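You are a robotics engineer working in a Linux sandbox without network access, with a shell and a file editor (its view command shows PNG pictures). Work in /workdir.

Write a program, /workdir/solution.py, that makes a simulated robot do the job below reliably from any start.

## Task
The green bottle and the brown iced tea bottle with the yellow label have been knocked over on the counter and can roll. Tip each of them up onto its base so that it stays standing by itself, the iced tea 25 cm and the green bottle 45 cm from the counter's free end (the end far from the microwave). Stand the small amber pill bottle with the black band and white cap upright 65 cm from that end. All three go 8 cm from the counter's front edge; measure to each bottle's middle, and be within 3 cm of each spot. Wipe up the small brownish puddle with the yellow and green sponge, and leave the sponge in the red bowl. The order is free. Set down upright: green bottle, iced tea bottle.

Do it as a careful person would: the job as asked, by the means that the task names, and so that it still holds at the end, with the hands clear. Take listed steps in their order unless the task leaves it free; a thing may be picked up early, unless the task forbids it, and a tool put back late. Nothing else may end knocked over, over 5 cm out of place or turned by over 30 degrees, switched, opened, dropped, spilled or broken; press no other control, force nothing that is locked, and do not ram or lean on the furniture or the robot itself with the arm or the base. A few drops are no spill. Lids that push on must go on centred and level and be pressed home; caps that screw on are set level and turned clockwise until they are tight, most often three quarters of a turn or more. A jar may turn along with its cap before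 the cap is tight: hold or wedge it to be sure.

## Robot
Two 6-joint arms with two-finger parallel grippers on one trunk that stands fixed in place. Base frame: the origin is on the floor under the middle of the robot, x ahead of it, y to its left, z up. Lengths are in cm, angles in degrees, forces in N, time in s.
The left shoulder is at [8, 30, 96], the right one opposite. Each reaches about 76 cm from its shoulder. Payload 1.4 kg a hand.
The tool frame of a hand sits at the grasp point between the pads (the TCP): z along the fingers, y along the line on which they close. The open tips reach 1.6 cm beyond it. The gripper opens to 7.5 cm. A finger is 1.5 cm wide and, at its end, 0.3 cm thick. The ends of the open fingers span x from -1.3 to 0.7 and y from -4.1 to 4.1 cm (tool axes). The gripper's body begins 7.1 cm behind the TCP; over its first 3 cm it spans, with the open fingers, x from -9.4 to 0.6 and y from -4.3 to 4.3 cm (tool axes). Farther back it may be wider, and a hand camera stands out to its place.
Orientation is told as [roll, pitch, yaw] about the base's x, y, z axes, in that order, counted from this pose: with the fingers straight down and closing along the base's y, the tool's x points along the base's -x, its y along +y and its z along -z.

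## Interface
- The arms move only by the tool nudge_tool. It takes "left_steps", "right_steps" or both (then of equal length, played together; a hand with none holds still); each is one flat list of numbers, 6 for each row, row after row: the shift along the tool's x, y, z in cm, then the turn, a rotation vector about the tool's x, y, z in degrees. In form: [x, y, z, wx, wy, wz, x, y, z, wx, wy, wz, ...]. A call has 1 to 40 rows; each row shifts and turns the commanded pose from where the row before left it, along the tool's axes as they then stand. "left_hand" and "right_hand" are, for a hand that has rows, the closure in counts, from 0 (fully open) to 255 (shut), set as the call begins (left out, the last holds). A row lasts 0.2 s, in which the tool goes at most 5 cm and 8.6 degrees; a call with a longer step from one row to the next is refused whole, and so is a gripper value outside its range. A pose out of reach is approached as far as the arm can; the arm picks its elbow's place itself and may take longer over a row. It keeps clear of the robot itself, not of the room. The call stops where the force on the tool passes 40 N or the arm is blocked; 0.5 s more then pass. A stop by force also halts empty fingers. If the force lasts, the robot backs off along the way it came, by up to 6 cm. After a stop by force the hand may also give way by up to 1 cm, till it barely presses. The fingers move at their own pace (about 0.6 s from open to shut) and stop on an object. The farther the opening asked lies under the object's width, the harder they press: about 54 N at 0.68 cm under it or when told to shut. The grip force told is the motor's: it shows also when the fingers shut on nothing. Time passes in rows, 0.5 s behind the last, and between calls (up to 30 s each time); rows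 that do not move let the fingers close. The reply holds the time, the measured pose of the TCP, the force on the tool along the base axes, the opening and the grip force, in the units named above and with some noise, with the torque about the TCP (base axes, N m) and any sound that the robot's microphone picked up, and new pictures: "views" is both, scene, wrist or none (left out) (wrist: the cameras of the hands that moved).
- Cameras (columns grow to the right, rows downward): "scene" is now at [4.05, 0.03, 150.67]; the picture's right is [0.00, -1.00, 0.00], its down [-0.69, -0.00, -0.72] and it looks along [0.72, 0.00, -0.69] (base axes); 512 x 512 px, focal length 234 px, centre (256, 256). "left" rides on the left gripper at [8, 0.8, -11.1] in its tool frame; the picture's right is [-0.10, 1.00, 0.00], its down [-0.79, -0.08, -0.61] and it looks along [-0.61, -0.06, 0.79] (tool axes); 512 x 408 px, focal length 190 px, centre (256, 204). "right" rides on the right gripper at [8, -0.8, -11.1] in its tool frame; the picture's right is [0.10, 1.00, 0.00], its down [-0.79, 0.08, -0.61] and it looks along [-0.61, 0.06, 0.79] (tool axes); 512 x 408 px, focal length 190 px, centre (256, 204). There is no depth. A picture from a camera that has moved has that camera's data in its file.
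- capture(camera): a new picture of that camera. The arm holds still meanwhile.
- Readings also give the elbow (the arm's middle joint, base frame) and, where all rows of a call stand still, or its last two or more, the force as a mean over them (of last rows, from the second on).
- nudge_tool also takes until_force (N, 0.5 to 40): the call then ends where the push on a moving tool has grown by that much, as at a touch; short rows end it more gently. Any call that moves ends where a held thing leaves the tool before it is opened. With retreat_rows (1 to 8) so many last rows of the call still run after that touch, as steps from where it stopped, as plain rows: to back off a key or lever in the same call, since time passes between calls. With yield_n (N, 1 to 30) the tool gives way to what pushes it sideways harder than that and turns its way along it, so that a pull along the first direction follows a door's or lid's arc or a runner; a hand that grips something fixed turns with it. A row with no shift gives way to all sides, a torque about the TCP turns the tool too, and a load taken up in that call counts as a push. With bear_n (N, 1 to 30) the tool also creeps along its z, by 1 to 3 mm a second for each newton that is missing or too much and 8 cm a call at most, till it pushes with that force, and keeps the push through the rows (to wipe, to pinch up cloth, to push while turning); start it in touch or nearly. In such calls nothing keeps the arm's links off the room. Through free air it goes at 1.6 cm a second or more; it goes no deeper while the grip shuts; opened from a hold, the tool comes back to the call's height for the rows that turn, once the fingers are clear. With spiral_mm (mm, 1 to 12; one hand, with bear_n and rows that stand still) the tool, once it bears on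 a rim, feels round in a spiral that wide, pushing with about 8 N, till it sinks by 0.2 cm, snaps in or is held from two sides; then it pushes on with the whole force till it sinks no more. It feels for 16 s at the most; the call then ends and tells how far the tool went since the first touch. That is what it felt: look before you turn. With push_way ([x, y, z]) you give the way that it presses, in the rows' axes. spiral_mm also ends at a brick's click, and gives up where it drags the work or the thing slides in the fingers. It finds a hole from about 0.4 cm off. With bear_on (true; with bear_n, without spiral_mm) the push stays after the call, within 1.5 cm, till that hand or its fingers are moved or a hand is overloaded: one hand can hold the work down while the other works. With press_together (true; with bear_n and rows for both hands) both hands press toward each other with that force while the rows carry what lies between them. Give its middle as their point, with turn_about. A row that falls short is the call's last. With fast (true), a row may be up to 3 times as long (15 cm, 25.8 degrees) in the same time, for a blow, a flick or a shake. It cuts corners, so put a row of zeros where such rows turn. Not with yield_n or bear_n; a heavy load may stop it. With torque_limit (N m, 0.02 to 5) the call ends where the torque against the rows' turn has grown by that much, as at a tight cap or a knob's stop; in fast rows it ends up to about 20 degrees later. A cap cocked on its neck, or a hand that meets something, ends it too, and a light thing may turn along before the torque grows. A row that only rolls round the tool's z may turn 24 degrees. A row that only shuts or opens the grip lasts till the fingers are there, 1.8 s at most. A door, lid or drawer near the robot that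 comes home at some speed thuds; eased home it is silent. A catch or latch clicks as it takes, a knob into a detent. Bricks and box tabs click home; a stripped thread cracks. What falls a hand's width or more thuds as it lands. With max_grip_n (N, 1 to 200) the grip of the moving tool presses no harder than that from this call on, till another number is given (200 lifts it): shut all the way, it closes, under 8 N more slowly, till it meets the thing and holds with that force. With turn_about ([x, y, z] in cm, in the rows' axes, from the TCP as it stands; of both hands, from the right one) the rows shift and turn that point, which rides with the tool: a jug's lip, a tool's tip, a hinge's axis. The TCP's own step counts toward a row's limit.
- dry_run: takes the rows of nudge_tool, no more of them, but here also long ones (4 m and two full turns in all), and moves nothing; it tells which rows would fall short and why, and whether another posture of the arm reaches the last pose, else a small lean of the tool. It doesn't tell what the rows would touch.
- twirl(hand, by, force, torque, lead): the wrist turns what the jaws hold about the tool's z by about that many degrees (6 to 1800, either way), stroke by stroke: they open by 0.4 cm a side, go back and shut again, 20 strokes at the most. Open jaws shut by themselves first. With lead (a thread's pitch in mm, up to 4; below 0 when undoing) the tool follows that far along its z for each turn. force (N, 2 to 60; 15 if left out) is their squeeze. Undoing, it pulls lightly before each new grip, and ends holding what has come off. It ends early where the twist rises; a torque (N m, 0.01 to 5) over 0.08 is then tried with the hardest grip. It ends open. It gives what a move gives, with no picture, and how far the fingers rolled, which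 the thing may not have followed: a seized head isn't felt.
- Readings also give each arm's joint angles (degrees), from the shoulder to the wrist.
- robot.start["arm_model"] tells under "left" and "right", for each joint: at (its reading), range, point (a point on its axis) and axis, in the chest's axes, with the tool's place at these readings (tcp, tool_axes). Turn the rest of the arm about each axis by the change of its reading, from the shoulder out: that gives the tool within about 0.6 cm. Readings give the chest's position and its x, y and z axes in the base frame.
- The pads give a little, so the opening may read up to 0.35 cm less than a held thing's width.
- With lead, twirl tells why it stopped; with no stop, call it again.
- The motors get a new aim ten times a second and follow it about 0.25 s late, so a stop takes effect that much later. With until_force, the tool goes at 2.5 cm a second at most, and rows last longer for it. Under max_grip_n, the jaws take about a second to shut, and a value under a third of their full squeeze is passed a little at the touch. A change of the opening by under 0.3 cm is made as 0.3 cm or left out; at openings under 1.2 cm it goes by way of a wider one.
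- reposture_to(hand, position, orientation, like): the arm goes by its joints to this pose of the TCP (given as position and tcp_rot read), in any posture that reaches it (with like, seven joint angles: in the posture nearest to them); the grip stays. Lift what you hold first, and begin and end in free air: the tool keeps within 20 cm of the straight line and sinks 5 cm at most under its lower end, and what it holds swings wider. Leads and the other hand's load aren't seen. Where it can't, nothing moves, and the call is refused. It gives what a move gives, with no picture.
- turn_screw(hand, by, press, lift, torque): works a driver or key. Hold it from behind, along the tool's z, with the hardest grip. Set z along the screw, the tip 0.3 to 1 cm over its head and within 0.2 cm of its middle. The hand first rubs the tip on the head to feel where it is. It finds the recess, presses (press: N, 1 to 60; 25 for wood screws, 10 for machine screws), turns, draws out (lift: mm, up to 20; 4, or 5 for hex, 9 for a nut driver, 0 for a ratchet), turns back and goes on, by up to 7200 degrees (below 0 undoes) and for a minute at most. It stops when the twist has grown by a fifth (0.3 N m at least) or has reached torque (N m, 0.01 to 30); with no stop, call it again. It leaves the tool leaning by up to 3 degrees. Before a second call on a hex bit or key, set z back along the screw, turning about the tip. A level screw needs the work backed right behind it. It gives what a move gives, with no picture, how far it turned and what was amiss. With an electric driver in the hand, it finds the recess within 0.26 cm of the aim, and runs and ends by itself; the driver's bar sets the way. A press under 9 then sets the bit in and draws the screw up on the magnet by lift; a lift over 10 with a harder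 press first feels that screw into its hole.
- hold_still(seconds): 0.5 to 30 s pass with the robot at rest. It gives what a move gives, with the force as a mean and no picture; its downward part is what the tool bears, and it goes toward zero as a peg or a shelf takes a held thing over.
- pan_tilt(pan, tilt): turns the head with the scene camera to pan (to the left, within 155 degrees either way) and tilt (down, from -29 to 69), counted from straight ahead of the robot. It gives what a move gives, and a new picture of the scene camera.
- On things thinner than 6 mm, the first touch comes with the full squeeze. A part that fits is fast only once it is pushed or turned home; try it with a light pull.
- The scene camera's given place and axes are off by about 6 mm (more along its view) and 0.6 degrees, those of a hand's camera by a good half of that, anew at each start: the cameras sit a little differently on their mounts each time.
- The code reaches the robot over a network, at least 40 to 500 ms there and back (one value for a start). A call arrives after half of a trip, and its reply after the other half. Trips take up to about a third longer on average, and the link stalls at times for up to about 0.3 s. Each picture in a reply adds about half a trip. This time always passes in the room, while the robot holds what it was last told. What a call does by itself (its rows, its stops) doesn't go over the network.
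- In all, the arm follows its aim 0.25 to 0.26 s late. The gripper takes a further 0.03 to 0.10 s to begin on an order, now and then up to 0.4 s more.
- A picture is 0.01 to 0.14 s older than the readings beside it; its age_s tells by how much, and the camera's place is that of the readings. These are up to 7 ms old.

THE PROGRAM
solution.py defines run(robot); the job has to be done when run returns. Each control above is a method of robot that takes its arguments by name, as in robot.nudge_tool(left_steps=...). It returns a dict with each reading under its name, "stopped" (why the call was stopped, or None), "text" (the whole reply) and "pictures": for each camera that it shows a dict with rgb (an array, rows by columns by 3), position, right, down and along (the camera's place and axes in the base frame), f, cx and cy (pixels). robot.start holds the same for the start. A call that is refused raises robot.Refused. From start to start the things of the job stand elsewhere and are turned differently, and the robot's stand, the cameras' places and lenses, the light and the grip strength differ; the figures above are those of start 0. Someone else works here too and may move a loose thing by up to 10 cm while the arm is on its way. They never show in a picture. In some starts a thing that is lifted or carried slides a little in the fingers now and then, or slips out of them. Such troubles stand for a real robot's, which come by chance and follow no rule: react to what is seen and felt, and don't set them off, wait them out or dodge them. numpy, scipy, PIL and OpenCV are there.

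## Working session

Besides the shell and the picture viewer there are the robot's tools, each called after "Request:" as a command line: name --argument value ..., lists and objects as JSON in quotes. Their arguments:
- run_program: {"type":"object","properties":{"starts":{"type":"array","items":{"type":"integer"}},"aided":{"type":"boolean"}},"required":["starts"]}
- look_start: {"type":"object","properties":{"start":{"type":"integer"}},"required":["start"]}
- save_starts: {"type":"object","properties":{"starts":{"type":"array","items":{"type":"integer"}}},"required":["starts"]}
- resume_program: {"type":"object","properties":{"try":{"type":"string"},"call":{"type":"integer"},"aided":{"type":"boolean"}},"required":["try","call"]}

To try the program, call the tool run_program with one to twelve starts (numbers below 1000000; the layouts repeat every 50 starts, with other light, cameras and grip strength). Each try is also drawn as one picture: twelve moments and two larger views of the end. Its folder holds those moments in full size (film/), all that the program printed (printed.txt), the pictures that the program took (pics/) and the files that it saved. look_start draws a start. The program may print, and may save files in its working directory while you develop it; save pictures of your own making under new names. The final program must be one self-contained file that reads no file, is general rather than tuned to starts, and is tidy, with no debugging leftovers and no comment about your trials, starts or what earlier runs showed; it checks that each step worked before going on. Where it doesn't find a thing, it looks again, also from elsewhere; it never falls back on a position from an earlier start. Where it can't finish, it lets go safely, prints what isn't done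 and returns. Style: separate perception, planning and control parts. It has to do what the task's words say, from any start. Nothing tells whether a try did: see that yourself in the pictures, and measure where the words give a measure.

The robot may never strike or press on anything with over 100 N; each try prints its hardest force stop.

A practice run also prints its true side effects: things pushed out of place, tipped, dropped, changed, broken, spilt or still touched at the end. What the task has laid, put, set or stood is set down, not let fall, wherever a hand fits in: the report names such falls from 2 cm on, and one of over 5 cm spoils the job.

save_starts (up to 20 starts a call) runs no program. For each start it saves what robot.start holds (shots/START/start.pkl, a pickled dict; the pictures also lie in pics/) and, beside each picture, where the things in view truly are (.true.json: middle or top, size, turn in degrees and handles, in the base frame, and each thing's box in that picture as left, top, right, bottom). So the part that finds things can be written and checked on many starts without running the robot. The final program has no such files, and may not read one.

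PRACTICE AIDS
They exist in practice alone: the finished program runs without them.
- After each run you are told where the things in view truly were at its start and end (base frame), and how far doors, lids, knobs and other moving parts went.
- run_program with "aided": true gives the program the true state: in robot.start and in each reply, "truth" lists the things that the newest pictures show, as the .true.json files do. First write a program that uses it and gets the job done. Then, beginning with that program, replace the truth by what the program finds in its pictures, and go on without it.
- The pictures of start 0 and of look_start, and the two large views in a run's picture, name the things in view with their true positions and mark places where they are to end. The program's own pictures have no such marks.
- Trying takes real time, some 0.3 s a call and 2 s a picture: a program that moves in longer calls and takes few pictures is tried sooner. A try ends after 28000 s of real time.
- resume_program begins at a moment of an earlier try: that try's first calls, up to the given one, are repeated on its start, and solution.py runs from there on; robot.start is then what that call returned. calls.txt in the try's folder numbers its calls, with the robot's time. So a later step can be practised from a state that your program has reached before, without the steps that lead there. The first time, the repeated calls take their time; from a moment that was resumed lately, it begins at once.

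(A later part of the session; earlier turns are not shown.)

```bash
cd /workdir; cat parts/30_percept.py
```

```text
# ======================================================================================
# Perception
# ======================================================================================

COUNTER_COLOUR = np.array([1.10, 0.98, 0.91], np.float32)
SLAB_THICKNESS = 3.0
EDGE_BLUR = 0.5    # bright or coloured ground seems to reach so far over the counter's edges
GOOD_MATCH = 0.5
BALL = unit([p for p in product((-1, 0, 1), repeat=3) if any(p)])


def ramp(value, low, high):
    """Rises from 0 at low to 1 at high (falls if high is the smaller)."""
    return np.clip((value - low) / (high - low), 0, 1)


def between(value, low, high, soft):
    return ramp(value, low - soft, low + soft) * ramp(value, high + soft, high - soft)


COLOURS = {
    "green": lambda h, s, v: between(h, 88, 155, 8) * ramp(s, 0.14, 0.32) * ramp(v, 0.3, 0.5),
    "scourer": lambda h, s, v: between(h, 95, 162, 10) * ramp(s, 0.10, 0.24) * ramp(v, 0.4, 0.6),
    "teal": lambda h, s, v: between(h, 158, 205, 8) * ramp(s, 0.12, 0.34) * ramp(v, 0.35, 0.55),
    "yellow": lambda h, s, v: between(h, 37, 75, 6) * ramp(s, 0.25, 0.42) * ramp(v, 0.6, 0.9),
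    "amber": lambda h, s, v: between(h, 12, 45, 5) * ramp(s, 0.40, 0.60) * ramp(v, 0.4, 0.6),
    "brown": lambda h, s, v: between(h, 0, 30, 5) * ramp(s, 0.30, 0.50),
    "red": lambda h, s, v: between(h, -16, 7, 4) * ramp(s, 0.42, 0.66) * ramp(v, 0.25, 0.5),
    "white": lambda h, s, v: ramp(s, 0.35, 0.22) * ramp(v, 1.4, 2.1),
    "black": lambda h, s, v: ramp(v, 0.70, 0.42),
    "vivid": lambda h, s, v: ramp(s, 0.42, 0.58),
}
MIXTURES = {"label": ("yellow", "white"), "pills": ("amber", "white"),
            "sponge": ("yellow", "scourer"), "foreign": ("vivid", "white")}


def grid(x_range, y_range, per_cm, height=COUNTER_TOP):
    """Points of a level raster; rows run along x, columns along y."""
    x, y = np.meshgrid(np.arange(*x_range, 1 / per_cm), np.arange(*y_range, 1 / per_cm), indexing="ij")
    return np.stack([x, y, np.full_like(x, height)], -1)


def filled(vessel, contents):
    """A vessel's colour map, with that of its contents added inside its outline."""
    patch = np.ones((5, 5))
    inside = cv2.morphologyEx(np.uint8(vessel > 0.5), cv2.MORPH_CLOSE, patch)
    for contour in cv2.findContours(inside, cv2.RETR_EXTERNAL, cv2.CHAIN_APPROX_SIMPLE)[0]:
        cv2.fillConvexPoly(inside, cv2.convexHull(contour), 1)
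    return np.maximum(vessel, inside * cv2.dilate(contents, patch))


def camera_pose(picture):
    axes = np.stack([picture["right"], picture["down"], picture["along"]], 1)
    return frame(Rotation.from_matrix(axes).as_matrix(), picture["position"])


class View:
    """A picture, its camera's pose, and which of its pixels the robot may cover."""

    def __init__(self, picture, pose, robot_parts, counter=None, grey=None):
        self.pose, self.focal, self.counter = pose, picture["f"], counter
        self.centre = np.array([picture["cx"], picture["cy"]]) - 0.5
        self.rgb = np.asarray(picture["rgb"], np.float32)
        self.size = np.array(self.rgb.shape[1::-1])
        self.free = 1 - self.mask([(s[:, None, :3] + 1.08 * s[:, None, 3:] * BALL).reshape(-1, 3)
                                   for s in robot_parts], grow=2)
        self.grey = self.counter_colour() if grey is None else grey
        self.rgb = self.rgb * (COUNTER_COLOUR / self.grey)
        hue, saturation, value = cv2.split(cv2.cvtColor(self.rgb, cv2.COLOR_RGB2HSV))
        self.hsv = (hue + 60) % 360 - 60, saturation, value
        self.maps = {}

    def counter_colour(self):
        """The colour in which this camera shows the grey marble."""
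        points = self.hit(np.mgrid[:self.size[0]:4, :self.size[1]:4].T)
        inside = (self.counter.inset(points) > 2 if self.counter else
                  np.all(np.abs(points[..., :2] - [63, 12]) < [22, 28], -1))
        colours = self.rgb[::4, ::4]
        marble = inside & (self.free[::4, ::4] > 0) & (colours.min(2) > 0.6 * colours.max(2))
        colours = colours[marble] if marble.sum() > 50 else colours.reshape(-1, 3)
        return np.maximum(np.median(colours, 0), 5).astype(np.float32)

    def project(self, points):
        local = (points - self.pose[:3, 3]) @ self.pose[:3, :3]
        return self.centre + self.focal * local[..., :2] / np.maximum(local[..., 2:], 0.3)

    def rays(self, pixels):
        flat = (np.asarray(pixels, float) - self.centre) / self.focal
        return np.concatenate([flat, np.ones_like(flat[..., :1])], -1) @ self.pose[:3, :3].T

    def hit(self, pixels, height=COUNTER_TOP):
        """Where the pixels' rays meet a level plane."""
        rays = self.rays(pixels)
        return self.pose[:3, 3] + rays * (height - self.pose[2, 3]) / np.minimum(rays[..., 2:], -1e-3)

    def sample(self, image, points):
        pixels = np.clip(self.project(points), -10, 2000).astype(np.float32)
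        return cv2.remap(image, pixels[..., 0], pixels[..., 1], cv2.INTER_LINEAR)

    def outline(self, points):
        return cv2.convexHull(self.project(points).astype(np.float32))[:, 0]

    def mask(self, point_sets, grow=0):
        mask = np.zeros(self.size[::-1], np.uint8)
        for points in point_sets:
            if ((points - self.pose[:3, 3]) @ self.pose[:3, 2]).max() > 0.3:
                cv2.fillConvexPoly(mask, np.round(self.outline(points)).astype(np.int32), 1)
        return cv2.dilate(mask, np.ones((2 * grow + 1,) * 2, np.uint8)).astype(np.float32)

    def clear_of(self, things, grow=2):
        """Pixels that show neither the robot nor these things."""
        return self.free * (1 - self.mask([transform(t.pose, points) for t in things
                                           for _, points in t.kind.parts], grow))

    def share_in_sight(self, thing, others):
        shape = self.mask([transform(thing.pose, thing.kind.outline)])
        return (shape * self.clear_of(others, 0)).sum() / (shape.sum() + 20)

    def colour(self, name):
        """How much each pixel looks like a colour, from 0 to 1."""
        if name in self.maps:
            return self.maps[name]
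        if name in COLOURS:
            image = COLOURS[name](*self.hsv).astype(np.float32)
        elif name in MIXTURES:
            image = np.minimum(sum(self.colour(part) for part in MIXTURES[name]), 1)
        else:
            image = filled(self.colour("red"), self.colour("sponge"))
        return self.maps.setdefault(name, image)


# ---- the counter and the puddle ----------------------------------------------------------

def steps_along_rows(image, valid, width):
    """For each row that has one, the place of a clear fall from about 1 to about 0."""
    kernel = np.repeat([[1.0, -1.0]], width, 1) / width
    fall = cv2.filter2D(image, -1, kernel) * (cv2.blur(valid, (2 * width + 1, 1)) > 0.99)
    rows = np.flatnonzero(fall.max(1) > 0.7)
    return rows, fall.argmax(1)[rows]


def robust_line(u, v):
    """Slope, offset and supporters of the gently sloped line v(u) that most points lie on."""
    best = np.zeros(len(u), bool)
    for slope in np.arange(-0.15, 0.151, 0.01):
        offsets = v - slope * u
        near = np.abs(offsets[:, None] - offsets) < 0.5
        if near.size and near.sum(1).max() > best.sum():
            best = near[near.sum(1).argmax()]
    return (*np.polyfit(u[best], v[best], 1), best) if best.sum() >= 24 else None


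def find_counter(view):
    """The front edge is where the cabinet's wood ends, the free end where the wall does."""
    points = np.swapaxes(grid((15, 55), (-70, 80), 4, COUNTER_TOP - SLAB_THICKNESS), 0, 1)
    wood = view.sample(view.colour("brown"), points)
    front = points[steps_along_rows(wood, view.sample(view.free, points), 6)]
    points = grid((30, 90), (-100, 0), 4)
    wall = view.sample(view.colour("white"), points)
    end = points[steps_along_rows(wall, view.sample(view.free, points), 16)]
    front_line, end_line = robust_line(front[:, 1], front[:, 0]), robust_line(end[:, 0], end[:, 1])
    if front_line is None or end_line is None:
        return None
    slope, offset, _ = front_line
    end = end[end_line[2]].mean(0) - [0, 0.125, 0]
    y = (end[1] + slope * (end[0] - offset)) / (1 + slope**2)
    corner = [offset + slope * y - EDGE_BLUR, y - EDGE_BLUR, COUNTER_TOP]
    return Counter(frame(turn("z", -np.degrees(np.arctan(slope))), corner))


def brown_tint(view, points, per_cm, things):
    """How much yellower than the bare marble each raster point is; 0 where it is hidden."""
    seen = view.sample(view.clear_of(things), points) > 0.99
    plain = (view.sample(view.colour("vivid"), points) < 0.5) & (view.sample(view.colour("sponge"), points) < 0.8)
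    seen &= cv2.erode(np.uint8(plain), np.ones((3, 3))) > 0
    weight = cv2.GaussianBlur(np.float32(seen), (0, 0), 0.6 * per_cm)
    rgb = cv2.GaussianBlur(view.sample(view.rgb, points) * seen[..., None], (0, 0), 0.6 * per_cm)
    tint = np.log((rgb[..., 1] + 0.05 * weight + 1e-6) / (rgb[..., 2] + 0.05 * weight + 1e-6))
    if not seen.any():
        return np.zeros_like(tint), seen
    return np.where(seen, tint - np.median(tint[seen]), 0), seen


def find_puddle(view, counter, things):
    """Points on the counter that the largest brownish patch covers."""
    points = transform(counter.pose, grid((1, 56), (2, 125), 3, 0.0).reshape(-1, 3))
    points = points.reshape(165, -1, 3)
    tint, _ = brown_tint(view, points, 3, things)
    count, labels = cv2.connectedComponents(np.uint8(tint > 0.055))
    cores = [np.sum((labels == n) & (tint > 0.09)) for n in range(1, count)]
    if not cores or max(cores) < 8 * 3**2:
        return None
    return points[labels == 1 + np.argmax(cores)]


# ---- things ------------------------------------------------------------------------------

class Window:
    """Compares a thing's coloured outline with the part of a view around it."""

    def __init__(self, view, thing, margin=2.5, others=()):
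        self.view, self.kind = view, thing.kind
        self.per_cm = view.focal / max(np.linalg.norm(thing.middle - view.pose[:3, 3]), 10)
        pixels = view.project(transform(thing.pose, thing.kind.outline))
        low = np.clip(pixels.min(0) - margin * self.per_cm, 0, view.size - 8).astype(int)
        high = np.clip(pixels.max(0) + margin * self.per_cm, low + 8, view.size).astype(int)
        self.stride = int(np.ceil(np.sqrt(np.prod(high - low) / 5000)))
        rows, columns = (slice(low[i], high[i], self.stride) for i in (1, 0))
        self.pixels = np.mgrid[rows, columns][::-1].reshape(2, -1).T.astype(np.float32)

        def cut(image):
            size = self.stride | 1
            return cv2.blur(image, (size, size))[rows, columns].ravel()

        wall = cut(view.colour("white")) * (view.counter.inset(view.hit(self.pixels)) < 0)
        self.weight = cut(view.clear_of(others, 0) if others else view.free) * (1 - wall)
        if thing.kind is BOWL:
            self.weight *= 1 - cut(view.colour("sponge") * (1 - view.colour("bowl")))
        self.seen = {colour: cut(view.colour(colour)) for colour, _ in thing.kind.parts if colour}

    def outside(self, pose):
        """For each part, from the farthest on: its colour and each pixel's distance from it."""
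        eye = (self.view.pose[:3, 3] - pose[:3, 3]) @ pose[:3, 2]
        for colour, points in sorted(self.kind.parts, key=lambda p: -abs(p[1][:, 2].mean() - eye)):
            corners = self.view.outline(transform(pose, points))
            edges = np.roll(corners, -1, 0) - corners
            normals = np.float32(unit(edges[:, ::-1] * [1, -1]))
            yield colour, (normals @ self.pixels.T - (normals * corners).sum(1)[:, None]).max(0)

    def painted(self, pose, softness=1.0):
        """How much of each pixel each colour should cover."""
        paint = dict.fromkeys([*self.seen, None], 0.0)
        for colour, distance in self.outside(pose):
            cover = np.clip(0.5 - (distance - 0.3) / (1.5 * softness * self.stride), 0, 1)
            for name, before in paint.items():
                paint[name] = np.maximum(before, cover) if name == colour else before * (1 - cover)
        return paint

    def misfit(self, pose, softness):
        paint = self.painted(pose, softness)
        return np.concatenate([self.weight * (paint[colour] - seen * (1 - 0.7 * paint[None]))
                               for colour, seen in self.seen.items()])

    def match(self, pose):
        """About 1 if each colour fills its part and stays out of the surroundings."""
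        distance = np.min([distance for _, distance in self.outside(pose)], 0) / self.per_cm
        around = self.weight * (distance > 0.4) * (distance < 1.4)
        paint, scores, sizes = self.painted(pose), [], []
        for colour, seen in self.seen.items():
            inside = paint[colour] * self.weight
            scores.append(inside @ seen / (inside.sum() + 1) - 1.5 * around @ seen / (around.sum() + 1))
            sizes.append(min(inside.sum() * (self.stride / self.per_cm) ** 2 / 4, 1))
        return np.dot(scores, sizes) / max(sum(sizes), 1)


RESTING = np.array([3.0, 3.0, 0.0, 0.0, 0.0, 30.0])


def refine(views, thing, freedom=RESTING, axes=np.eye(3), pivot=None, others=()):
    """Fit a thing's pose to views. Freedom: the likely shifts and turns along the given axes."""
    pivot = thing.middle if pivot is None else pivot
    free = np.flatnonzero(freedom)

    def moved(values):
        change = np.zeros(6)
        change[free] = values * np.where(free < 3, 1, 8)
        twist = Rotation.from_rotvec(axes @ change[3:], degrees=True).as_matrix()
        return frame(twist, pivot - twist @ pivot + axes @ change[:3]) @ thing.pose

    spread = freedom[free] / np.where(free < 3, 1, 8)
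    values = np.zeros(len(free))
    for softness, margin in ((3.0, 4.0), (1.0, 1.8)):
        windows = [Window(view, Thing(thing.kind, moved(values)), margin, others) for view in views]

        def residuals(v):
            return np.concatenate([w.misfit(moved(v), softness) for w in windows] + [2 * v / spread])

        def slopes(v):
            here = residuals(v)
            return np.stack([(residuals(v + 0.03 * step) - here) / 0.03 for step in np.eye(len(v))], 1)

        values = least_squares(residuals, values, slopes, method="lm", max_nfev=14, xtol=1e-3).x
    return Thing(thing.kind, moved(values)), [w.match(moved(values)) for w in windows]


def resting_guesses(view, kind, pixel):
    """Ways in which a thing could rest so that its marker part shows at this pixel."""
    guesses = [standing(kind, (0, 0))]
    if kind in BOTTLES:
        guesses += [lying(kind, (0, 0), yaw) for yaw in range(0, 360, 20)]
    if kind is SPONGE:
        guesses = [resting(kind, turn("xz", angles))
                   for angles in product(range(0, 360, 90), range(0, 180, 30))]
    for guess in guesses:
        centre = guess.pose[:3, 3] + guess.axis * kind.marker[1]
        yield Thing(kind, shifted(guess.pose, view.hit(pixel, centre[2]) - centre))


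def blobs(view, mask, counter, least_area):
    """Pixels of each patch of the mask that is over the counter and large enough (cm2)."""
    count, labels, stats, centres = cv2.connectedComponentsWithStats(np.uint8(mask))
    for n in range(1, count):
        place = view.hit(centres[n], COUNTER_TOP + 5)
        area = stats[n, cv2.CC_STAT_AREA] * (np.linalg.norm(place - view.pose[:3, 3]) / view.focal) ** 2
        if area > least_area and counter.inset(place) > -6 and counter.local(place)[1] < 135:
            yield np.argwhere(labels == n)[:, ::-1]


def find_thing(view, counter, kind, others=()):
    """The best match for a kind of thing that rests on the counter, and how good it is."""
    marked = view.colour(kind.marker[0]) * view.clear_of(others, 0) > 0.5
    marked = cv2.morphologyEx(np.uint8(marked), cv2.MORPH_OPEN, np.ones((4, 4)))
    rough = [(Window(view, guess, others=others).match(guess.pose), guess)
             for pixels in blobs(view, marked, counter, 4.0)
             for guess in resting_guesses(view, kind, pixels.mean(0))
             if counter.inset(guess.middle) > 0]
    chosen = []
    for _, guess in sorted(rough, key=lambda pair: -pair[0]):
        if not any(close(guess.pose, other.pose, 8, 45) for other in chosen):
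            chosen.append(guess)
    chosen = chosen[:4] + [guess for guess in chosen[4:] if guess.tall][:1]
    fits = [refine([view], guess, others=others) for guess in chosen]
    fits = [(thing, match * ramp(view.share_in_sight(thing, others), 0, 0.6)) for thing, (match,) in fits]
    return max(fits, key=lambda fit: fit[1], default=(None, 0.0))


def find_things(view, counter, known):
    """The known things and the others that a view shows; a better match has first claim to a place."""
    things = dict(known)
    for _ in range(2):
        fits = [find_thing(view, counter, kind, list(things.values()))
                for kind in KINDS if kind not in things]
        for thing, match in sorted(fits, key=lambda fit: -fit[1]):
            note("found", thing and thing.kind.name, match, thing and counter.local(thing.middle), thing and thing.axis)
            if match > GOOD_MATCH and all(other.distance(thing.middle) > 0 for other in things.values()):
                things[thing.kind] = thing
        if BOWL in things and holds_sponge(view, things[BOWL], [things[k] for k in BOTTLES if k in things]):
            things[SPONGE] = Thing(SPONGE, shifted(things[BOWL].pose, 2 * UP))
    return things


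def holds_sponge(view, bowl, bottles):
    mouth = view.mask([transform(bowl.pose, band(4.0, BOWL.height, 5.0))]) * view.clear_of(bottles)
    note("sponge share", (mouth * view.colour("sponge")).sum() / (mouth.sum() + 1))
    return (mouth * view.colour("sponge")).sum() > 0.06 * mouth.sum() + 5


def is_gone(view, thing, others):
    """Whether a view shows the place of a thing, but not the thing."""
    return (view.share_in_sight(thing, others) > 0.7
            and Window(view, thing, others=others).match(thing.pose) < 0.6 * GOOD_MATCH)


def find_again(views, thing, others):
    """Where a resting thing is now, near its last place or else anywhere; or None."""
    thing, matches = refine(views, thing, np.array([2.0, 2.0, 0.2, 0, 0, 15.0]), others=others)
    note("again", thing.kind.name, np.array(matches))
    if max(matches) < 1.2 * GOOD_MATCH or matches[0] < 0.8 * GOOD_MATCH:
        fits = [find_thing(view, view.counter, thing.kind, others) for view in views]
        fits = [refine(views, found, others=others) for found, _ in fits if found] + [(thing, matches)]
        thing, matches = max(fits, key=lambda fit: sum(fit[1]))
        note("searched", thing.kind.name, np.array(matches))
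    return thing if max(matches) > 0.8 * GOOD_MATCH else None


def find_clutter(view, counter, things):
    """Upright cylinders around whatever else stands on the counter."""
    odd = cv2.morphologyEx(np.uint8(view.colour("foreign") * view.clear_of(things, 3) > 0.5),
                           cv2.MORPH_CLOSE, np.ones((3, 3)))
    top = grid((0, COUNTER_DEPTH + 1), (0, 141), 1 / 4, 0.0).reshape(-1, 3)
    odd = cv2.morphologyEx(odd * np.uint8(view.mask([transform(counter.pose, top + [1, 1, 0])])),
                           cv2.MORPH_OPEN, np.ones((7, 7)))
    clutter = []
    for pixels in blobs(view, odd, counter, 12.0):
        eye = view.pose[:3, 3]
        ground = (view.hit(pixels) - eye)[:, :2]
        away = unit(ground.mean(0))
        near, far = (ground @ away).min(), (ground @ away).max()
        radius = np.clip(np.ptp(ground @ [-away[1], away[0]]) / 2, 3, 6)
        height = np.clip((eye[2] - COUNTER_TOP) * (1 - (near + 2 * radius) / far) + 4, 8, 28)
        clutter.append(cylinder(eye[:2] + away * (near + radius), radius, height))
    return clutter


# ---- a thing between the fingers -----------------------------------------------------------

def edges(view, kind, blur):
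    """Which way the colours rise at each pixel; about 1 long at clear edges, whatever the light."""
    rgb = np.log(view.rgb + 0.15)
    image = np.dstack([rgb - 0.6 * rgb.mean(2, keepdims=True), view.colour(kind.marker[0])])
    image = cv2.GaussianBlur(image, (0, 0), blur)
    slopes = [cv2.Sobel(image, -1, 1 - axis, axis) * blur for axis in (0, 1)]
    size = np.sqrt(sum(slope**2 for slope in slopes).sum(2, keepdims=True))
    return [slope * view.free[..., None] / (size + 0.4) for slope in slopes]


class Likeness:
    """How a thing looked when it was gripped; later views tell from this how it has slid."""

    BLURS = (6, 3, 1.5)
    STEP = np.array([0.08, 0.08, 0.4, 0.7, 0.4])    # along the tool's x and z, about its x, y, z
    WIDE = np.array(list(product(range(-6, 7), range(-6, 7), [0], range(-4, 5), [0])))
    NEAR = np.array(list(product((0, -1, 1), repeat=5)))

    def __init__(self, view, thing):
        shown = cv2.erode(view.free, np.ones((7, 7))) * (1 - view.clear_of([thing], 3))
        pixels = np.argwhere(shown > 0.5)[:, ::-1]
        rays = unit(view.rays(np.random.default_rng(0).permutation(pixels)[:1200]))
        points = view.pose[:3, 3] + rays
        for _ in range(25):
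            points += rays * (thing.distance(points)[:, None] - 0.2)
        points = np.vstack([points[thing.distance(points) < 0.3], thing.middle])
        self.points = transform(np.linalg.inv(thing.pose), points)
        self.looks = [[view.sample(slope, points[None]) for slope in edges(view, thing.kind, blur)]
                      for blur in self.BLURS]
        self.recognised = True

    def follow(self, view, tool, load):
        """How the load lies in the tool's frame now."""
        def slid(changes):
            return frame(spin(changes[..., 2:]), changes[..., [0, 0, 1]] * [1, 0, 1]) @ load.pose

        def score(changes, slopes, looks):
            points = transform(tool @ slid(changes), self.points)
            alike = sum((view.sample(slope, points) * look).sum((1, 2)) for slope, look in zip(slopes, looks))
            return alike / (np.square(looks).sum() + 10) - 0.004 * np.linalg.norm(changes / self.STEP, axis=1)

        best = np.zeros(5)
        for blur, looks in zip(self.BLURS, self.looks):
            slopes = edges(view, load.kind, blur)
            for steps in [self.WIDE] * (blur == self.BLURS[0]) + [self.NEAR / 2] * 3:
                changes = np.vstack([np.zeros(5), best + steps * blur * self.STEP])
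                scores = score(changes, slopes, looks)
                best = changes[scores.argmax()]
        note("in hand", len(self.points), best, scores[0], scores.max())
        self.recognised = scores.max() > 0.35
        return Thing(load.kind, slid(best)) if scores.max() > scores[0] + 0.05 else load


# ---- where a hand's camera really is -----------------------------------------------------

FINGERTIPS = np.array([[0.38, -3.98, 1.0], [0.38, 3.98, 1.0]])


def find_mount(picture, mount):
    """The camera's pose on the hand, from where the open fingertips stand out against the wall."""
    view, tips = View(picture, mount, [], grey=COUNTER_COLOUR), []
    for column, row in np.round(view.project(FINGERTIPS)).astype(int) - 22:
        grey = view.rgb[row:row + 44, column:column + 44].mean(2)
        dark = np.argwhere(grey < 0.5 * grey.max())
        if len(dark) < 60 or dark[0, 0] == 0:
            return mount
        tips.append(dark[:60].mean(0)[::-1] + (column, row))
    across = [np.eye(3) - np.outer(ray, ray) for ray in unit(view.rays(tips))]
    eye = np.linalg.solve(sum(across), sum(a @ tip for a, tip in zip(across, FINGERTIPS)))
    note("mount", eye - mount[:3, 3])
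    return frame(mount[:3, :3], eye) if np.linalg.norm(eye - mount[:3, 3]) < 2 else mount


def marble(view, points, counter, things):
    """The counter's pattern on a raster of 4 points a cm, and where it is in sight."""
    seen = (view.sample(view.clear_of(things, 3), points) > 0.99) & (counter.inset(points) > 0.5)
    grey = np.log(view.rgb.mean(2) + 0.1)
    fine = cv2.resize(points.astype(np.float32), None, fx=2, fy=2, interpolation=cv2.INTER_LINEAR)
    grey = cv2.resize(view.sample(grey, fine), points.shape[1::-1], interpolation=cv2.INTER_AREA)

    def smooth(sigma):
        weight = cv2.GaussianBlur(np.float32(seen), (0, 0), sigma)
        return cv2.GaussianBlur(grey * seen, (0, 0), sigma) / np.maximum(weight, 1e-3)

    return np.float32(np.tanh((smooth(1.2) - smooth(7.0)) / 0.15) * seen), seen


def pattern_matches(wrist, scene, counter, things, search):
    """Pixels of the wrist view and the places on the counter that the scene view gives them."""
    half, reach = 12, int(4 * search)
    eye = wrist.pose[:3, 3]
    middle = eye + 14 * wrist.pose[:3, 2]
    points = grid((middle[0] - 30, middle[0] + 30), (middle[1] - 30, middle[1] + 30), 4)
    (near, near_seen), (far, far_seen) = (marble(v, points, counter, things) for v in (wrist, scene))
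    near_seen &= unit(points - eye)[..., 2] < -0.3
    pixels, places = [], []
    starts = range(half + reach, len(points) - half - reach, 10)
    for i, j in product(starts, starts):
        patch = np.s_[i - half:i + half + 1, j - half:j + half + 1]
        if near_seen[patch].mean() < 0.8 or far_seen[patch].mean() < 0.7:
            continue
        area = far[i - half - reach:i + half + reach + 1, j - half - reach:j + half + reach + 1]
        scores = cv2.matchTemplate(area, near[patch], cv2.TM_CCOEFF_NORMED)
        a, b = np.unravel_index(scores.argmax(), scores.shape)
        if scores[a, b] < 0.5 or min(a, b) == 0 or max(a, b) == 2 * reach:
            continue
        peak = [(s[0] - s[2]) / (2 * (s[0] - 2 * s[1] + s[2]) - 1e-9)
                for s in (scores[a - 1:a + 2, b], scores[a, b - 1:b + 2])]
        pixels.append(wrist.project(points[i, j]))
        places.append(points[i, j] + np.array([a - reach + peak[0], b - reach + peak[1], 0]) / 4)
    return np.reshape(pixels, (-1, 2)), np.reshape(places, (-1, 3))


def locate_hand(wrist, tool, scene, counter, things):
    """Move a wrist view to where its pattern fits the scene view; the tool's pose, or None."""
    expected, pivot = wrist.pose, tool[:3, 3]
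    spread = np.array([0.8, 0.8, 0.8, 4.0, 4.0, 4.0])

    def correction(change):
        twist = Rotation.from_rotvec(change[3:], degrees=True).as_matrix()
        return frame(twist, pivot - twist @ pivot + change[:3])

    change, agreeing = np.zeros(6), 0
    for search in (4.5, 3.0, 1.5, 1.0):
        pixels, places = pattern_matches(wrist, scene, counter, things, search)

        def gaps(c):
            wrist.pose = correction(c) @ expected
            return np.linalg.norm(wrist.hit(pixels) - places, axis=1)

        def residuals(c, tolerance):
            wrist.pose = correction(c) @ expected
            gap = (wrist.hit(pixels) - places)[:, :2]
            size = (gap**2).sum(1, keepdims=True) / tolerance**2 + 1e-9
            return np.concatenate([(gap / 0.3 * np.sqrt(np.log1p(size) / size)).ravel(), c / spread])

        for tolerance in (search / 3, search / 5):
            change = least_squares(residuals, change, args=(tolerance,), max_nfev=30).x
        agreeing = np.sum(gaps(change) < 0.3)
    if agreeing < 12 or np.any(np.abs(change) > 3.5 * spread):
        wrist.pose = expected
        return None
    return correction(change) @ tool
```

```bash
cd /workdir; cat parts/40_plan.py
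```

```text
# ======================================================================================
# Planning
# ======================================================================================

PARKED = np.array([-80.0, -25.0, 90.0, 55.0, 90.0, 0.0])
CAMERA = frame(turn("zy", [90, -37.6]), [8.0, 0.0, -11.1])
TRUNK = Thing(Kind("trunk", (), ((0, 160, None, 9.0),)), frame())
ROOM = 2.0          # wanted between the robot and anything else
JOINT_ROOM = 12.0   # wanted between a joint and its limit
USABLE = 0.25       # the least share of either that will do
LIFT = 3.0


class Trouble(Exception):
    """A step cannot be planned, or did not go as planned."""


class Space:
    """The room that an arm has. Its fingers may come close to the counter and to `near`."""

    def __init__(self, arm, counter, obstacles, near=(), opening=FULL_OPENING, load=None):
        self.arm, self.load = arm, load
        self.obstacles, self.near = [counter, TRUNK, *obstacles, *near], [counter, *near]
        groups = arm.hand_spheres(opening)
        if load is not None:
            groups.append(placed(load.pose, load.kind.spheres))
        self.hand = np.vstack(groups)
        self.fingers = len(groups[0]) + len(groups[1])

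    def gaps(self, joints):
        """For each obstacle, the distance of each of the arm's spheres from it."""
        links = np.concatenate(self.arm.link_spheres(joints), -2)[..., 2:, :] + [0, 0, 0, 0.5]
        spheres = np.concatenate([placed(self.arm.pose(joints), self.hand), links], -2)
        for obstacle in self.obstacles:
            yield obstacle, obstacle.distance(spheres[..., :3]) - spheres[..., 3]

    def clearances(self, joints):
        return np.stack([gap.min(-1) for _, gap in self.gaps(joints)], -1)

    def rate(self, poses):
        """From 1 (ample room) down, for each row of tool poses that belong together."""
        joints = self.arm.joints(poses)
        rating = np.minimum(self.arm.margin(joints).min(-1) / JOINT_ROOM, 1)
        reached = rating > USABLE
        if reached.any():
            for obstacle, gap in self.gaps(joints[reached]):
                if any(obstacle is other for other in self.near):
                    gap[..., :self.fingers] *= 5
                rating[reached] = np.minimum(rating[reached], gap.min((-1, -2)) / ROOM)
        return rating

    def route(self, start, goal):
        """Joint angles along a free way; a load is kept low over the counter if it can be."""
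        ends = np.stack([start, goal])
        at_ends = self.clearances(ends) - 0.2
        joint_room = min(6.0, self.arm.margin(ends).min() - 0.5)

        def free(path):
            room = (at_ends + 0.06 * joint_distance(path[:, None], ends)[..., None]).min(1)
            clear = self.clearances(path) > np.minimum(room, ROOM)
            return (self.arm.margin(path) > joint_room) & clear.all(-1)

        direct = joint_line(start, goal)
        for path in ([self.level(direct)] if self.load else []) + [direct]:
            if free(path).all():
                return path
        stops = connect(start, goal, free)
        if stops is None:
            raise Trouble(f"the {self.arm.side} arm finds no free way")
        return joint_line(*shorten(stops, free))

    def level(self, path):
        """The same way, with the load's lowest point passing evenly from end to end."""
        poses = self.arm.pose(path)
        lowest = transform(poses @ self.load.pose, self.load.kind.outline)[..., 2].min(-1)
        poses[:, 2, 3] += np.linspace(lowest[0], lowest[-1], len(path)) - lowest
        return self.arm.joints(poses)


def joint_distance(a, b):
    return np.linalg.norm((a - b) * [1, 1, 1, 0.6, 0.5, 0.3], axis=-1)


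def joint_line(*stops):
    return np.vstack([np.linspace(a, b, int(joint_distance(a, b) / 1.5) + 2)
                      for a, b in zip(stops, stops[1:])])


def connect(start, goal, free):
    """Stops of a free way in joint space, from two random trees that grow toward each other."""
    random = np.random.default_rng(0)
    trees = [[start]], [[goal]]

    def grow(tree, target, steps):
        branch = min(tree, key=lambda branch: joint_distance(branch[-1], target))
        path = joint_line(branch[-1], target)[:steps]
        count = np.argmin(np.append(free(path), False))
        if count > 1:
            tree.append(branch + [path[count - 1]])
        return tree[-1], count == len(path)

    for attempt in range(600):
        near = start + random.random() * (goal - start) + random.normal(0, 35, 6)
        branch, _ = grow(trees[attempt % 2], near - [0, 15, 10, 0, 0, 0], 16)
        other, met = grow(trees[1 - attempt % 2], branch[-1], None)
        if met:
            return (branch + other[-2::-1])[::(-1) ** attempt]
    return None


def shorten(stops, free):
    random = np.random.default_rng(0)
    for _ in range(60):
        i, j = sorted(random.random(2) * (len(stops) - 1))
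        a, b = (stops[int(t)] + t % 1 * (stops[int(t) + 1] - stops[int(t)]) for t in (i, j))
        if int(i) < int(j) and free(joint_line(a, b)).all():
            stops = stops[:int(i) + 1] + [a, b] + stops[int(j) + 1:]
    return stops


# ---- grips, and the sites where things are taken and put -----------------------------------

def hover(tool, tall):
    """Where the open hand waits before it takes a thing, and goes after letting go."""
    closing, ahead = tool[..., :3, 1], tool[..., :3, 2] * [1, 1, 0]
    offset = 4 * UP - 7 * unit(ahead) if tall else 7.5 * UP - 2.5 * ahead
    return shifted(tool, offset - closing * (offset * closing).sum(-1, keepdims=True))


def counter_in_sight(counter, tool):
    """From 0 to 1: whether the hand's camera sees enough marble to tell where it is."""
    camera = tool @ CAMERA
    pixels = np.array(list(product(np.linspace(-0.9, 0.9, 7), np.linspace(-0.9, 0.3, 5), [1])))
    rays = unit(pixels @ np.swapaxes(camera[..., :3, :3], -1, -2))
    fall = np.maximum(-rays[..., 2], 1e-3)
    reach = (camera[..., 2:3, 3] - COUNTER_TOP) / fall
    inside = counter.inset(camera[..., None, :3, 3] + rays * reach[..., None]) > 1.5
    return np.minimum((inside * (fall > 0.3) * np.clip(reach, 0, 35) ** 2 / fall).sum(-1) / 12000, 1)


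def way_out(arm, world, tool):
    """The pose to which an open hand best backs off from whatever lies between its fingers."""
    ends = np.array([shifted(backed(tool, back), rise * UP) for back, rise in product((7, 4, 1), (5, 8, 2))])
    joints = arm.joints(ends)
    room = Space(arm, world.counter, world.others()).clearances(joints).min(-1)
    rating = np.minimum(arm.margin(joints) / JOINT_ROOM, np.nan_to_num(room) / ROOM)
    return ends[np.minimum(rating, 0.5).argmax()]


@cache
def grips(kind):
    """Poses that a thing can have in the tool's frame, and what speaks against each."""
    along, offsets, depth, best = (([1, 0, 0], (-3, -2, -1, 0, 1, 2, 3), 0.0, 35) if kind is SPONGE
                                   else (UP, (-1.5, 0, 1.5), 0.4, 57))
    spheres = np.vstack(Arm("left").hand_spheres(FULL_OPENING)[2:])
    found = []
    for slant, offset in product(range(-120, 121, 5), offsets):
        tool = frame(turn("y", -slant) @ FINGERS_DOWN, kind.hold * UP + offset * np.array(along))
        grip = np.linalg.inv(backed(tool, -depth))
        room = (Thing(kind, grip).distance(spheres[:, :3]) - spheres[:, 3]).min()
        if room > 0.7:
            found.append((grip, 0.06 * abs(offset) + 0.005 * abs(abs(slant) - best)
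                          + 0.4 * max(ROOM - room, 0)))
    return found


def spins(step):
    """Turns of a thing about its own axis."""
    return frame(spin(np.arange(0, 360, step)[:, None] * UP))


@dataclass
class Site:
    """Alternatives for a thing, each one pose or a run of poses, and their costs."""

    kind: Kind
    poses: np.ndarray
    costs: np.ndarray
    opening: float = FULL_OPENING
    bowl: Thing = None

    @property
    def tall(self):
        return Thing(self.kind, self.poses[0, 0]).tall

    def only(self, keep):
        return replace(self, poses=self.poses[keep], costs=self.costs[keep])

    def clear_of(self, things, room):
        spheres = placed(self.poses, self.kind.spheres)
        keep = np.ones(len(self.poses), bool)
        for thing in things:
            keep &= (thing.distance(spheres[..., :3]) - spheres[..., 3]).min((1, 2)) > room
        return self.only(keep)

    def above(self, tool):
        """From where the hand lowers the thing."""
        if self.bowl:
            return shifted(tool, 6.5 * UP - 2.5 * tool[..., :3, 2] * [1, 1, 0])
        return shifted(tool, LIFT * UP)

    def rate(self, arm, world, grip):
        """The tool's poses and a score for each alternative; -inf where it will not do."""
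        tools = self.poses @ np.linalg.inv(grip)
        near = [self.bowl] if self.bowl else []
        space = Space(arm, world.counter, world.others(self.kind, *(t.kind for t in near)), near,
                      self.opening)
        away = [] if self.bowl else [hover(tools[:, -1:], self.tall)]
        poses = np.concatenate([tools, self.above(tools[:, :1]), *away], 1)
        rating, lean = space.rate(poses), np.abs(tools[:, 0, 2, 1])
        usable = (rating > USABLE) & (lean < 0.45)
        rating[usable] -= 0.6 * (1 - counter_in_sight(world.counter, poses[usable, -1]))
        return tools, np.where(usable, rating - self.costs - lean, -np.inf)

    def best(self, arm, world, grip, like=None):
        """The tool's poses and the score of the best alternative, or of one like a given pose."""
        if not len(self.poses):
            return None, -np.inf
        tools, scores = self.rate(arm, world, grip)
        if like is not None:
            scores = scores - 2 * np.maximum(np.linalg.norm(tools[:, 0, :3, :3] - like[:3, :3], axis=(1, 2)) - 0.1, 0)
        return tools[scores.argmax()], scores.max()


def site_of(thing):
    """A resting thing, in all the poses that the closing fingers will take alike."""
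    if thing.kind is not SPONGE:
        poses = thing.pose @ spins(10 if thing.tall else 12)
        return Site(thing.kind, poses[:, None], np.zeros(len(poses)))
    angles = np.array(list(product((0, 180), (-10, 0, 10), (-10, -5, 0, 5, 10))), float)
    under_top = thing.middle[2] - COUNTER_TOP - SPONGE.height + SPONGE.hold
    grip_point = frame(turn("z", bearing(thing.pose[:3, 0])), thing.middle + under_top * UP)
    poses = grip_point @ frame(turn("zxz", angles)) @ frame(position=-SPONGE.hold * UP)
    return Site(SPONGE, poses[:, None], 0.006 * angles[:, 2] ** 2)


def toppling_way(world):
    """Where to push a sponge that stands on its edge: onto its foam, if there is room for that."""
    sponge = world.things[SPONGE]

    def room(way):
        place = sponge.middle + 5 * way
        return min(6, world.counter.inset(place), *(t.distance(place) for t in world.others(SPONGE)))

    return max(-sponge.axis, sponge.axis, key=room)


def upright_on_spot(world, kind):
    poses = standing(kind, world.counter.spot(kind)).pose @ spins(6)
    return Site(kind, poses[:, None], np.zeros(len(poses))).clear_of(world.others(kind), 1.0)


def into_bowl(arms, world):
    """Ways for the sponge to lie in the bowl or to hang just over that; low and level is best."""
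    bowl, poses, costs = world.things[BOWL], [], []
    for arm, short, swing, pitch, height in product(
            arms, (0, 0.8, 1.6, 2.4), (-16, 0, 16), (-24, -16, -8, 0, 8, 16, 24), (3.7, 4.3, 4.9, 5.5, 6.2, 7.0, 8.0)):
        outward = bearing(bowl.middle - arm.base)
        centre = bowl.pose[:3, 3] - short * heading(outward) + height * UP
        poses.append(backed(frame(turn("yz", [-pitch, outward + swing]), centre), SPONGE.height / 2))
        costs.append(0.15 * short + 0.006 * abs(pitch) + 0.3 * (height - 3.7))
    poses = (np.array(poses)[:, None] @ spins(180)).reshape(-1, 1, 4, 4)
    return Site(SPONGE, poses, np.repeat(costs, 2), SPONGE.width + 0.6, bowl).clear_of([bowl], 0.0)


def across_puddle(world):
    """The two ends of each of the sponge's strokes that together cover the puddle."""
    def span(values, inset):
        half = max(np.ptp(values) / 2 - inset, 0.5)
        return (values.min() + values.max()) / 2 + np.array([-half, half])

    lanes = int(np.hypot(*np.ptp(world.puddle[:, :2], axis=0)) / 3.5) + 1
    runs, costs = [], []
    for yaw, inset in product(range(0, 360, 12), (-1.5, 0.5, 2.5)):
        rotation, ends = turn("z", yaw), []
        along, across, _ = (world.puddle @ rotation).T
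        for lane in np.linspace(*span(across, 1.2), max(lanes, 2)):
            beside = np.abs(across - lane)
            stroke = span(along[beside < beside.min() + 2.5], inset)
            ends += [(end, lane, COUNTER_TOP) for end in stroke]
        runs.append(frame(rotation, ends @ rotation.T))
        costs.append(0.1 * (inset + 1.5))
    return Site(SPONGE, np.array(runs), np.array(costs), SPONGE.width).clear_of(world.others(SPONGE), 1.5)


def free_places(world, thing, upright):
    """Where a thing may rest for a while, and how many poses belong to each place."""
    kind, tall = thing.kind, upright and thing.kind in BOTTLES
    rest = standing if upright or kind is SPONGE else lying
    yaws = [0] if tall else range(0, 180, 20) if kind is SPONGE else range(0, 360, 30)
    depths = (7.5, 11, 16, 22) if kind is SPONGE else (15, 21, 27)
    poses = np.array([rest(kind, world.counter.point(depth, from_end), yaw).pose
                      for depth, from_end, yaw in product(depths, range(20, 106, 5), yaws)])
    spots = [standing(other, world.counter.spot(other)) for other in BOTTLES if other is not kind]
    wet = [] if world.puddle is None else [cylinder(world.puddle.mean(0), 7, 3)]
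    site = Site(kind, poses[:, None], 0.004 * level_distance(poses[:, :3, 3], thing.middle))
    site = site.clear_of(world.others(kind) + spots + wet, 4.0)
    alike = spins(20 if tall else 180)
    return Site(kind, (site.poses @ alike).reshape(-1, 1, 4, 4), site.costs.repeat(len(alike))), len(alike)


def stopover(arms, world, thing, target):
    """Free places, the best of which let a thing be taken anew and brought to a target."""
    site, alike = free_places(world, thing, thing.upright)
    onward = np.full(len(site.poses), -1.0)
    for arm, (grip, cost) in product(arms, grips(thing.kind)):
        score = target.best(arm, world, grip)[1] - cost
        if len(onward) and np.isfinite(score):
            onward = np.maximum(onward, site.rate(arm, world, grip)[1] + score + 2)
    onward = onward.reshape(-1, alike).max(1).repeat(alike)
    return replace(site, costs=site.costs + np.max(onward, initial=0) - onward)


def target_of(arms, world, kind):
    """Where a thing has to go next."""
    if kind in BOTTLES:
        return upright_on_spot(world, kind)
    return into_bowl(arms, world) if world.puddle is None else across_puddle(world)


def open_tasks(world):
    """The things that still have to be handled, and why."""
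    tasks = {kind: f"the {kind.name} does not stand on its spot"
             for kind in BOTTLES if not world.on_spot(kind)}
    if world.puddle is not None:
        tasks[SPONGE] = "the puddle is not wiped up, and the sponge is not put away"
    elif not world.sponge_in_bowl:
        tasks[SPONGE] = "the sponge is not in the bowl"
    return tasks


@dataclass
class Grasp:
    arm: Arm
    grip: np.ndarray
    tool: np.ndarray
    score: float


def best_grasp(arms, world, thing, target, like=None):
    """The grasp that best serves both for taking a thing and for its target, or None."""
    source, options = site_of(thing), []
    for arm, (grip, cost) in product(arms, grips(thing.kind)):
        tools, score = source.best(arm, world, grip, like)
        if np.isfinite(score):
            options.append(Grasp(arm, grip, tools[0], score - cost))
    best = None
    for grasp in sorted(options, key=lambda grasp: -grasp.score):
        if best and grasp.score + 1 <= best.score:
            break
        score = grasp.score + target.best(grasp.arm, world, grasp.grip)[1]
        if score > (best.score if best else -np.inf):
            best = replace(grasp, score=score)
    return best


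def next_move(arms, world, kinds):
    """A kind of thing, a grasp, and a stopover if no thing can go straight to its target."""
    for direct, kind in product((True, False), kinds):
        if kind not in world.things or (kind is SPONGE and BOWL not in world.things):
            continue
        thing, target = world.things[kind], target_of(arms, world, kind)
        detour = None if direct else stopover(arms, world, thing, target)
        grasp = best_grasp(arms, world, thing, detour or target)
        if grasp:
            return kind, grasp, detour
    return None
```

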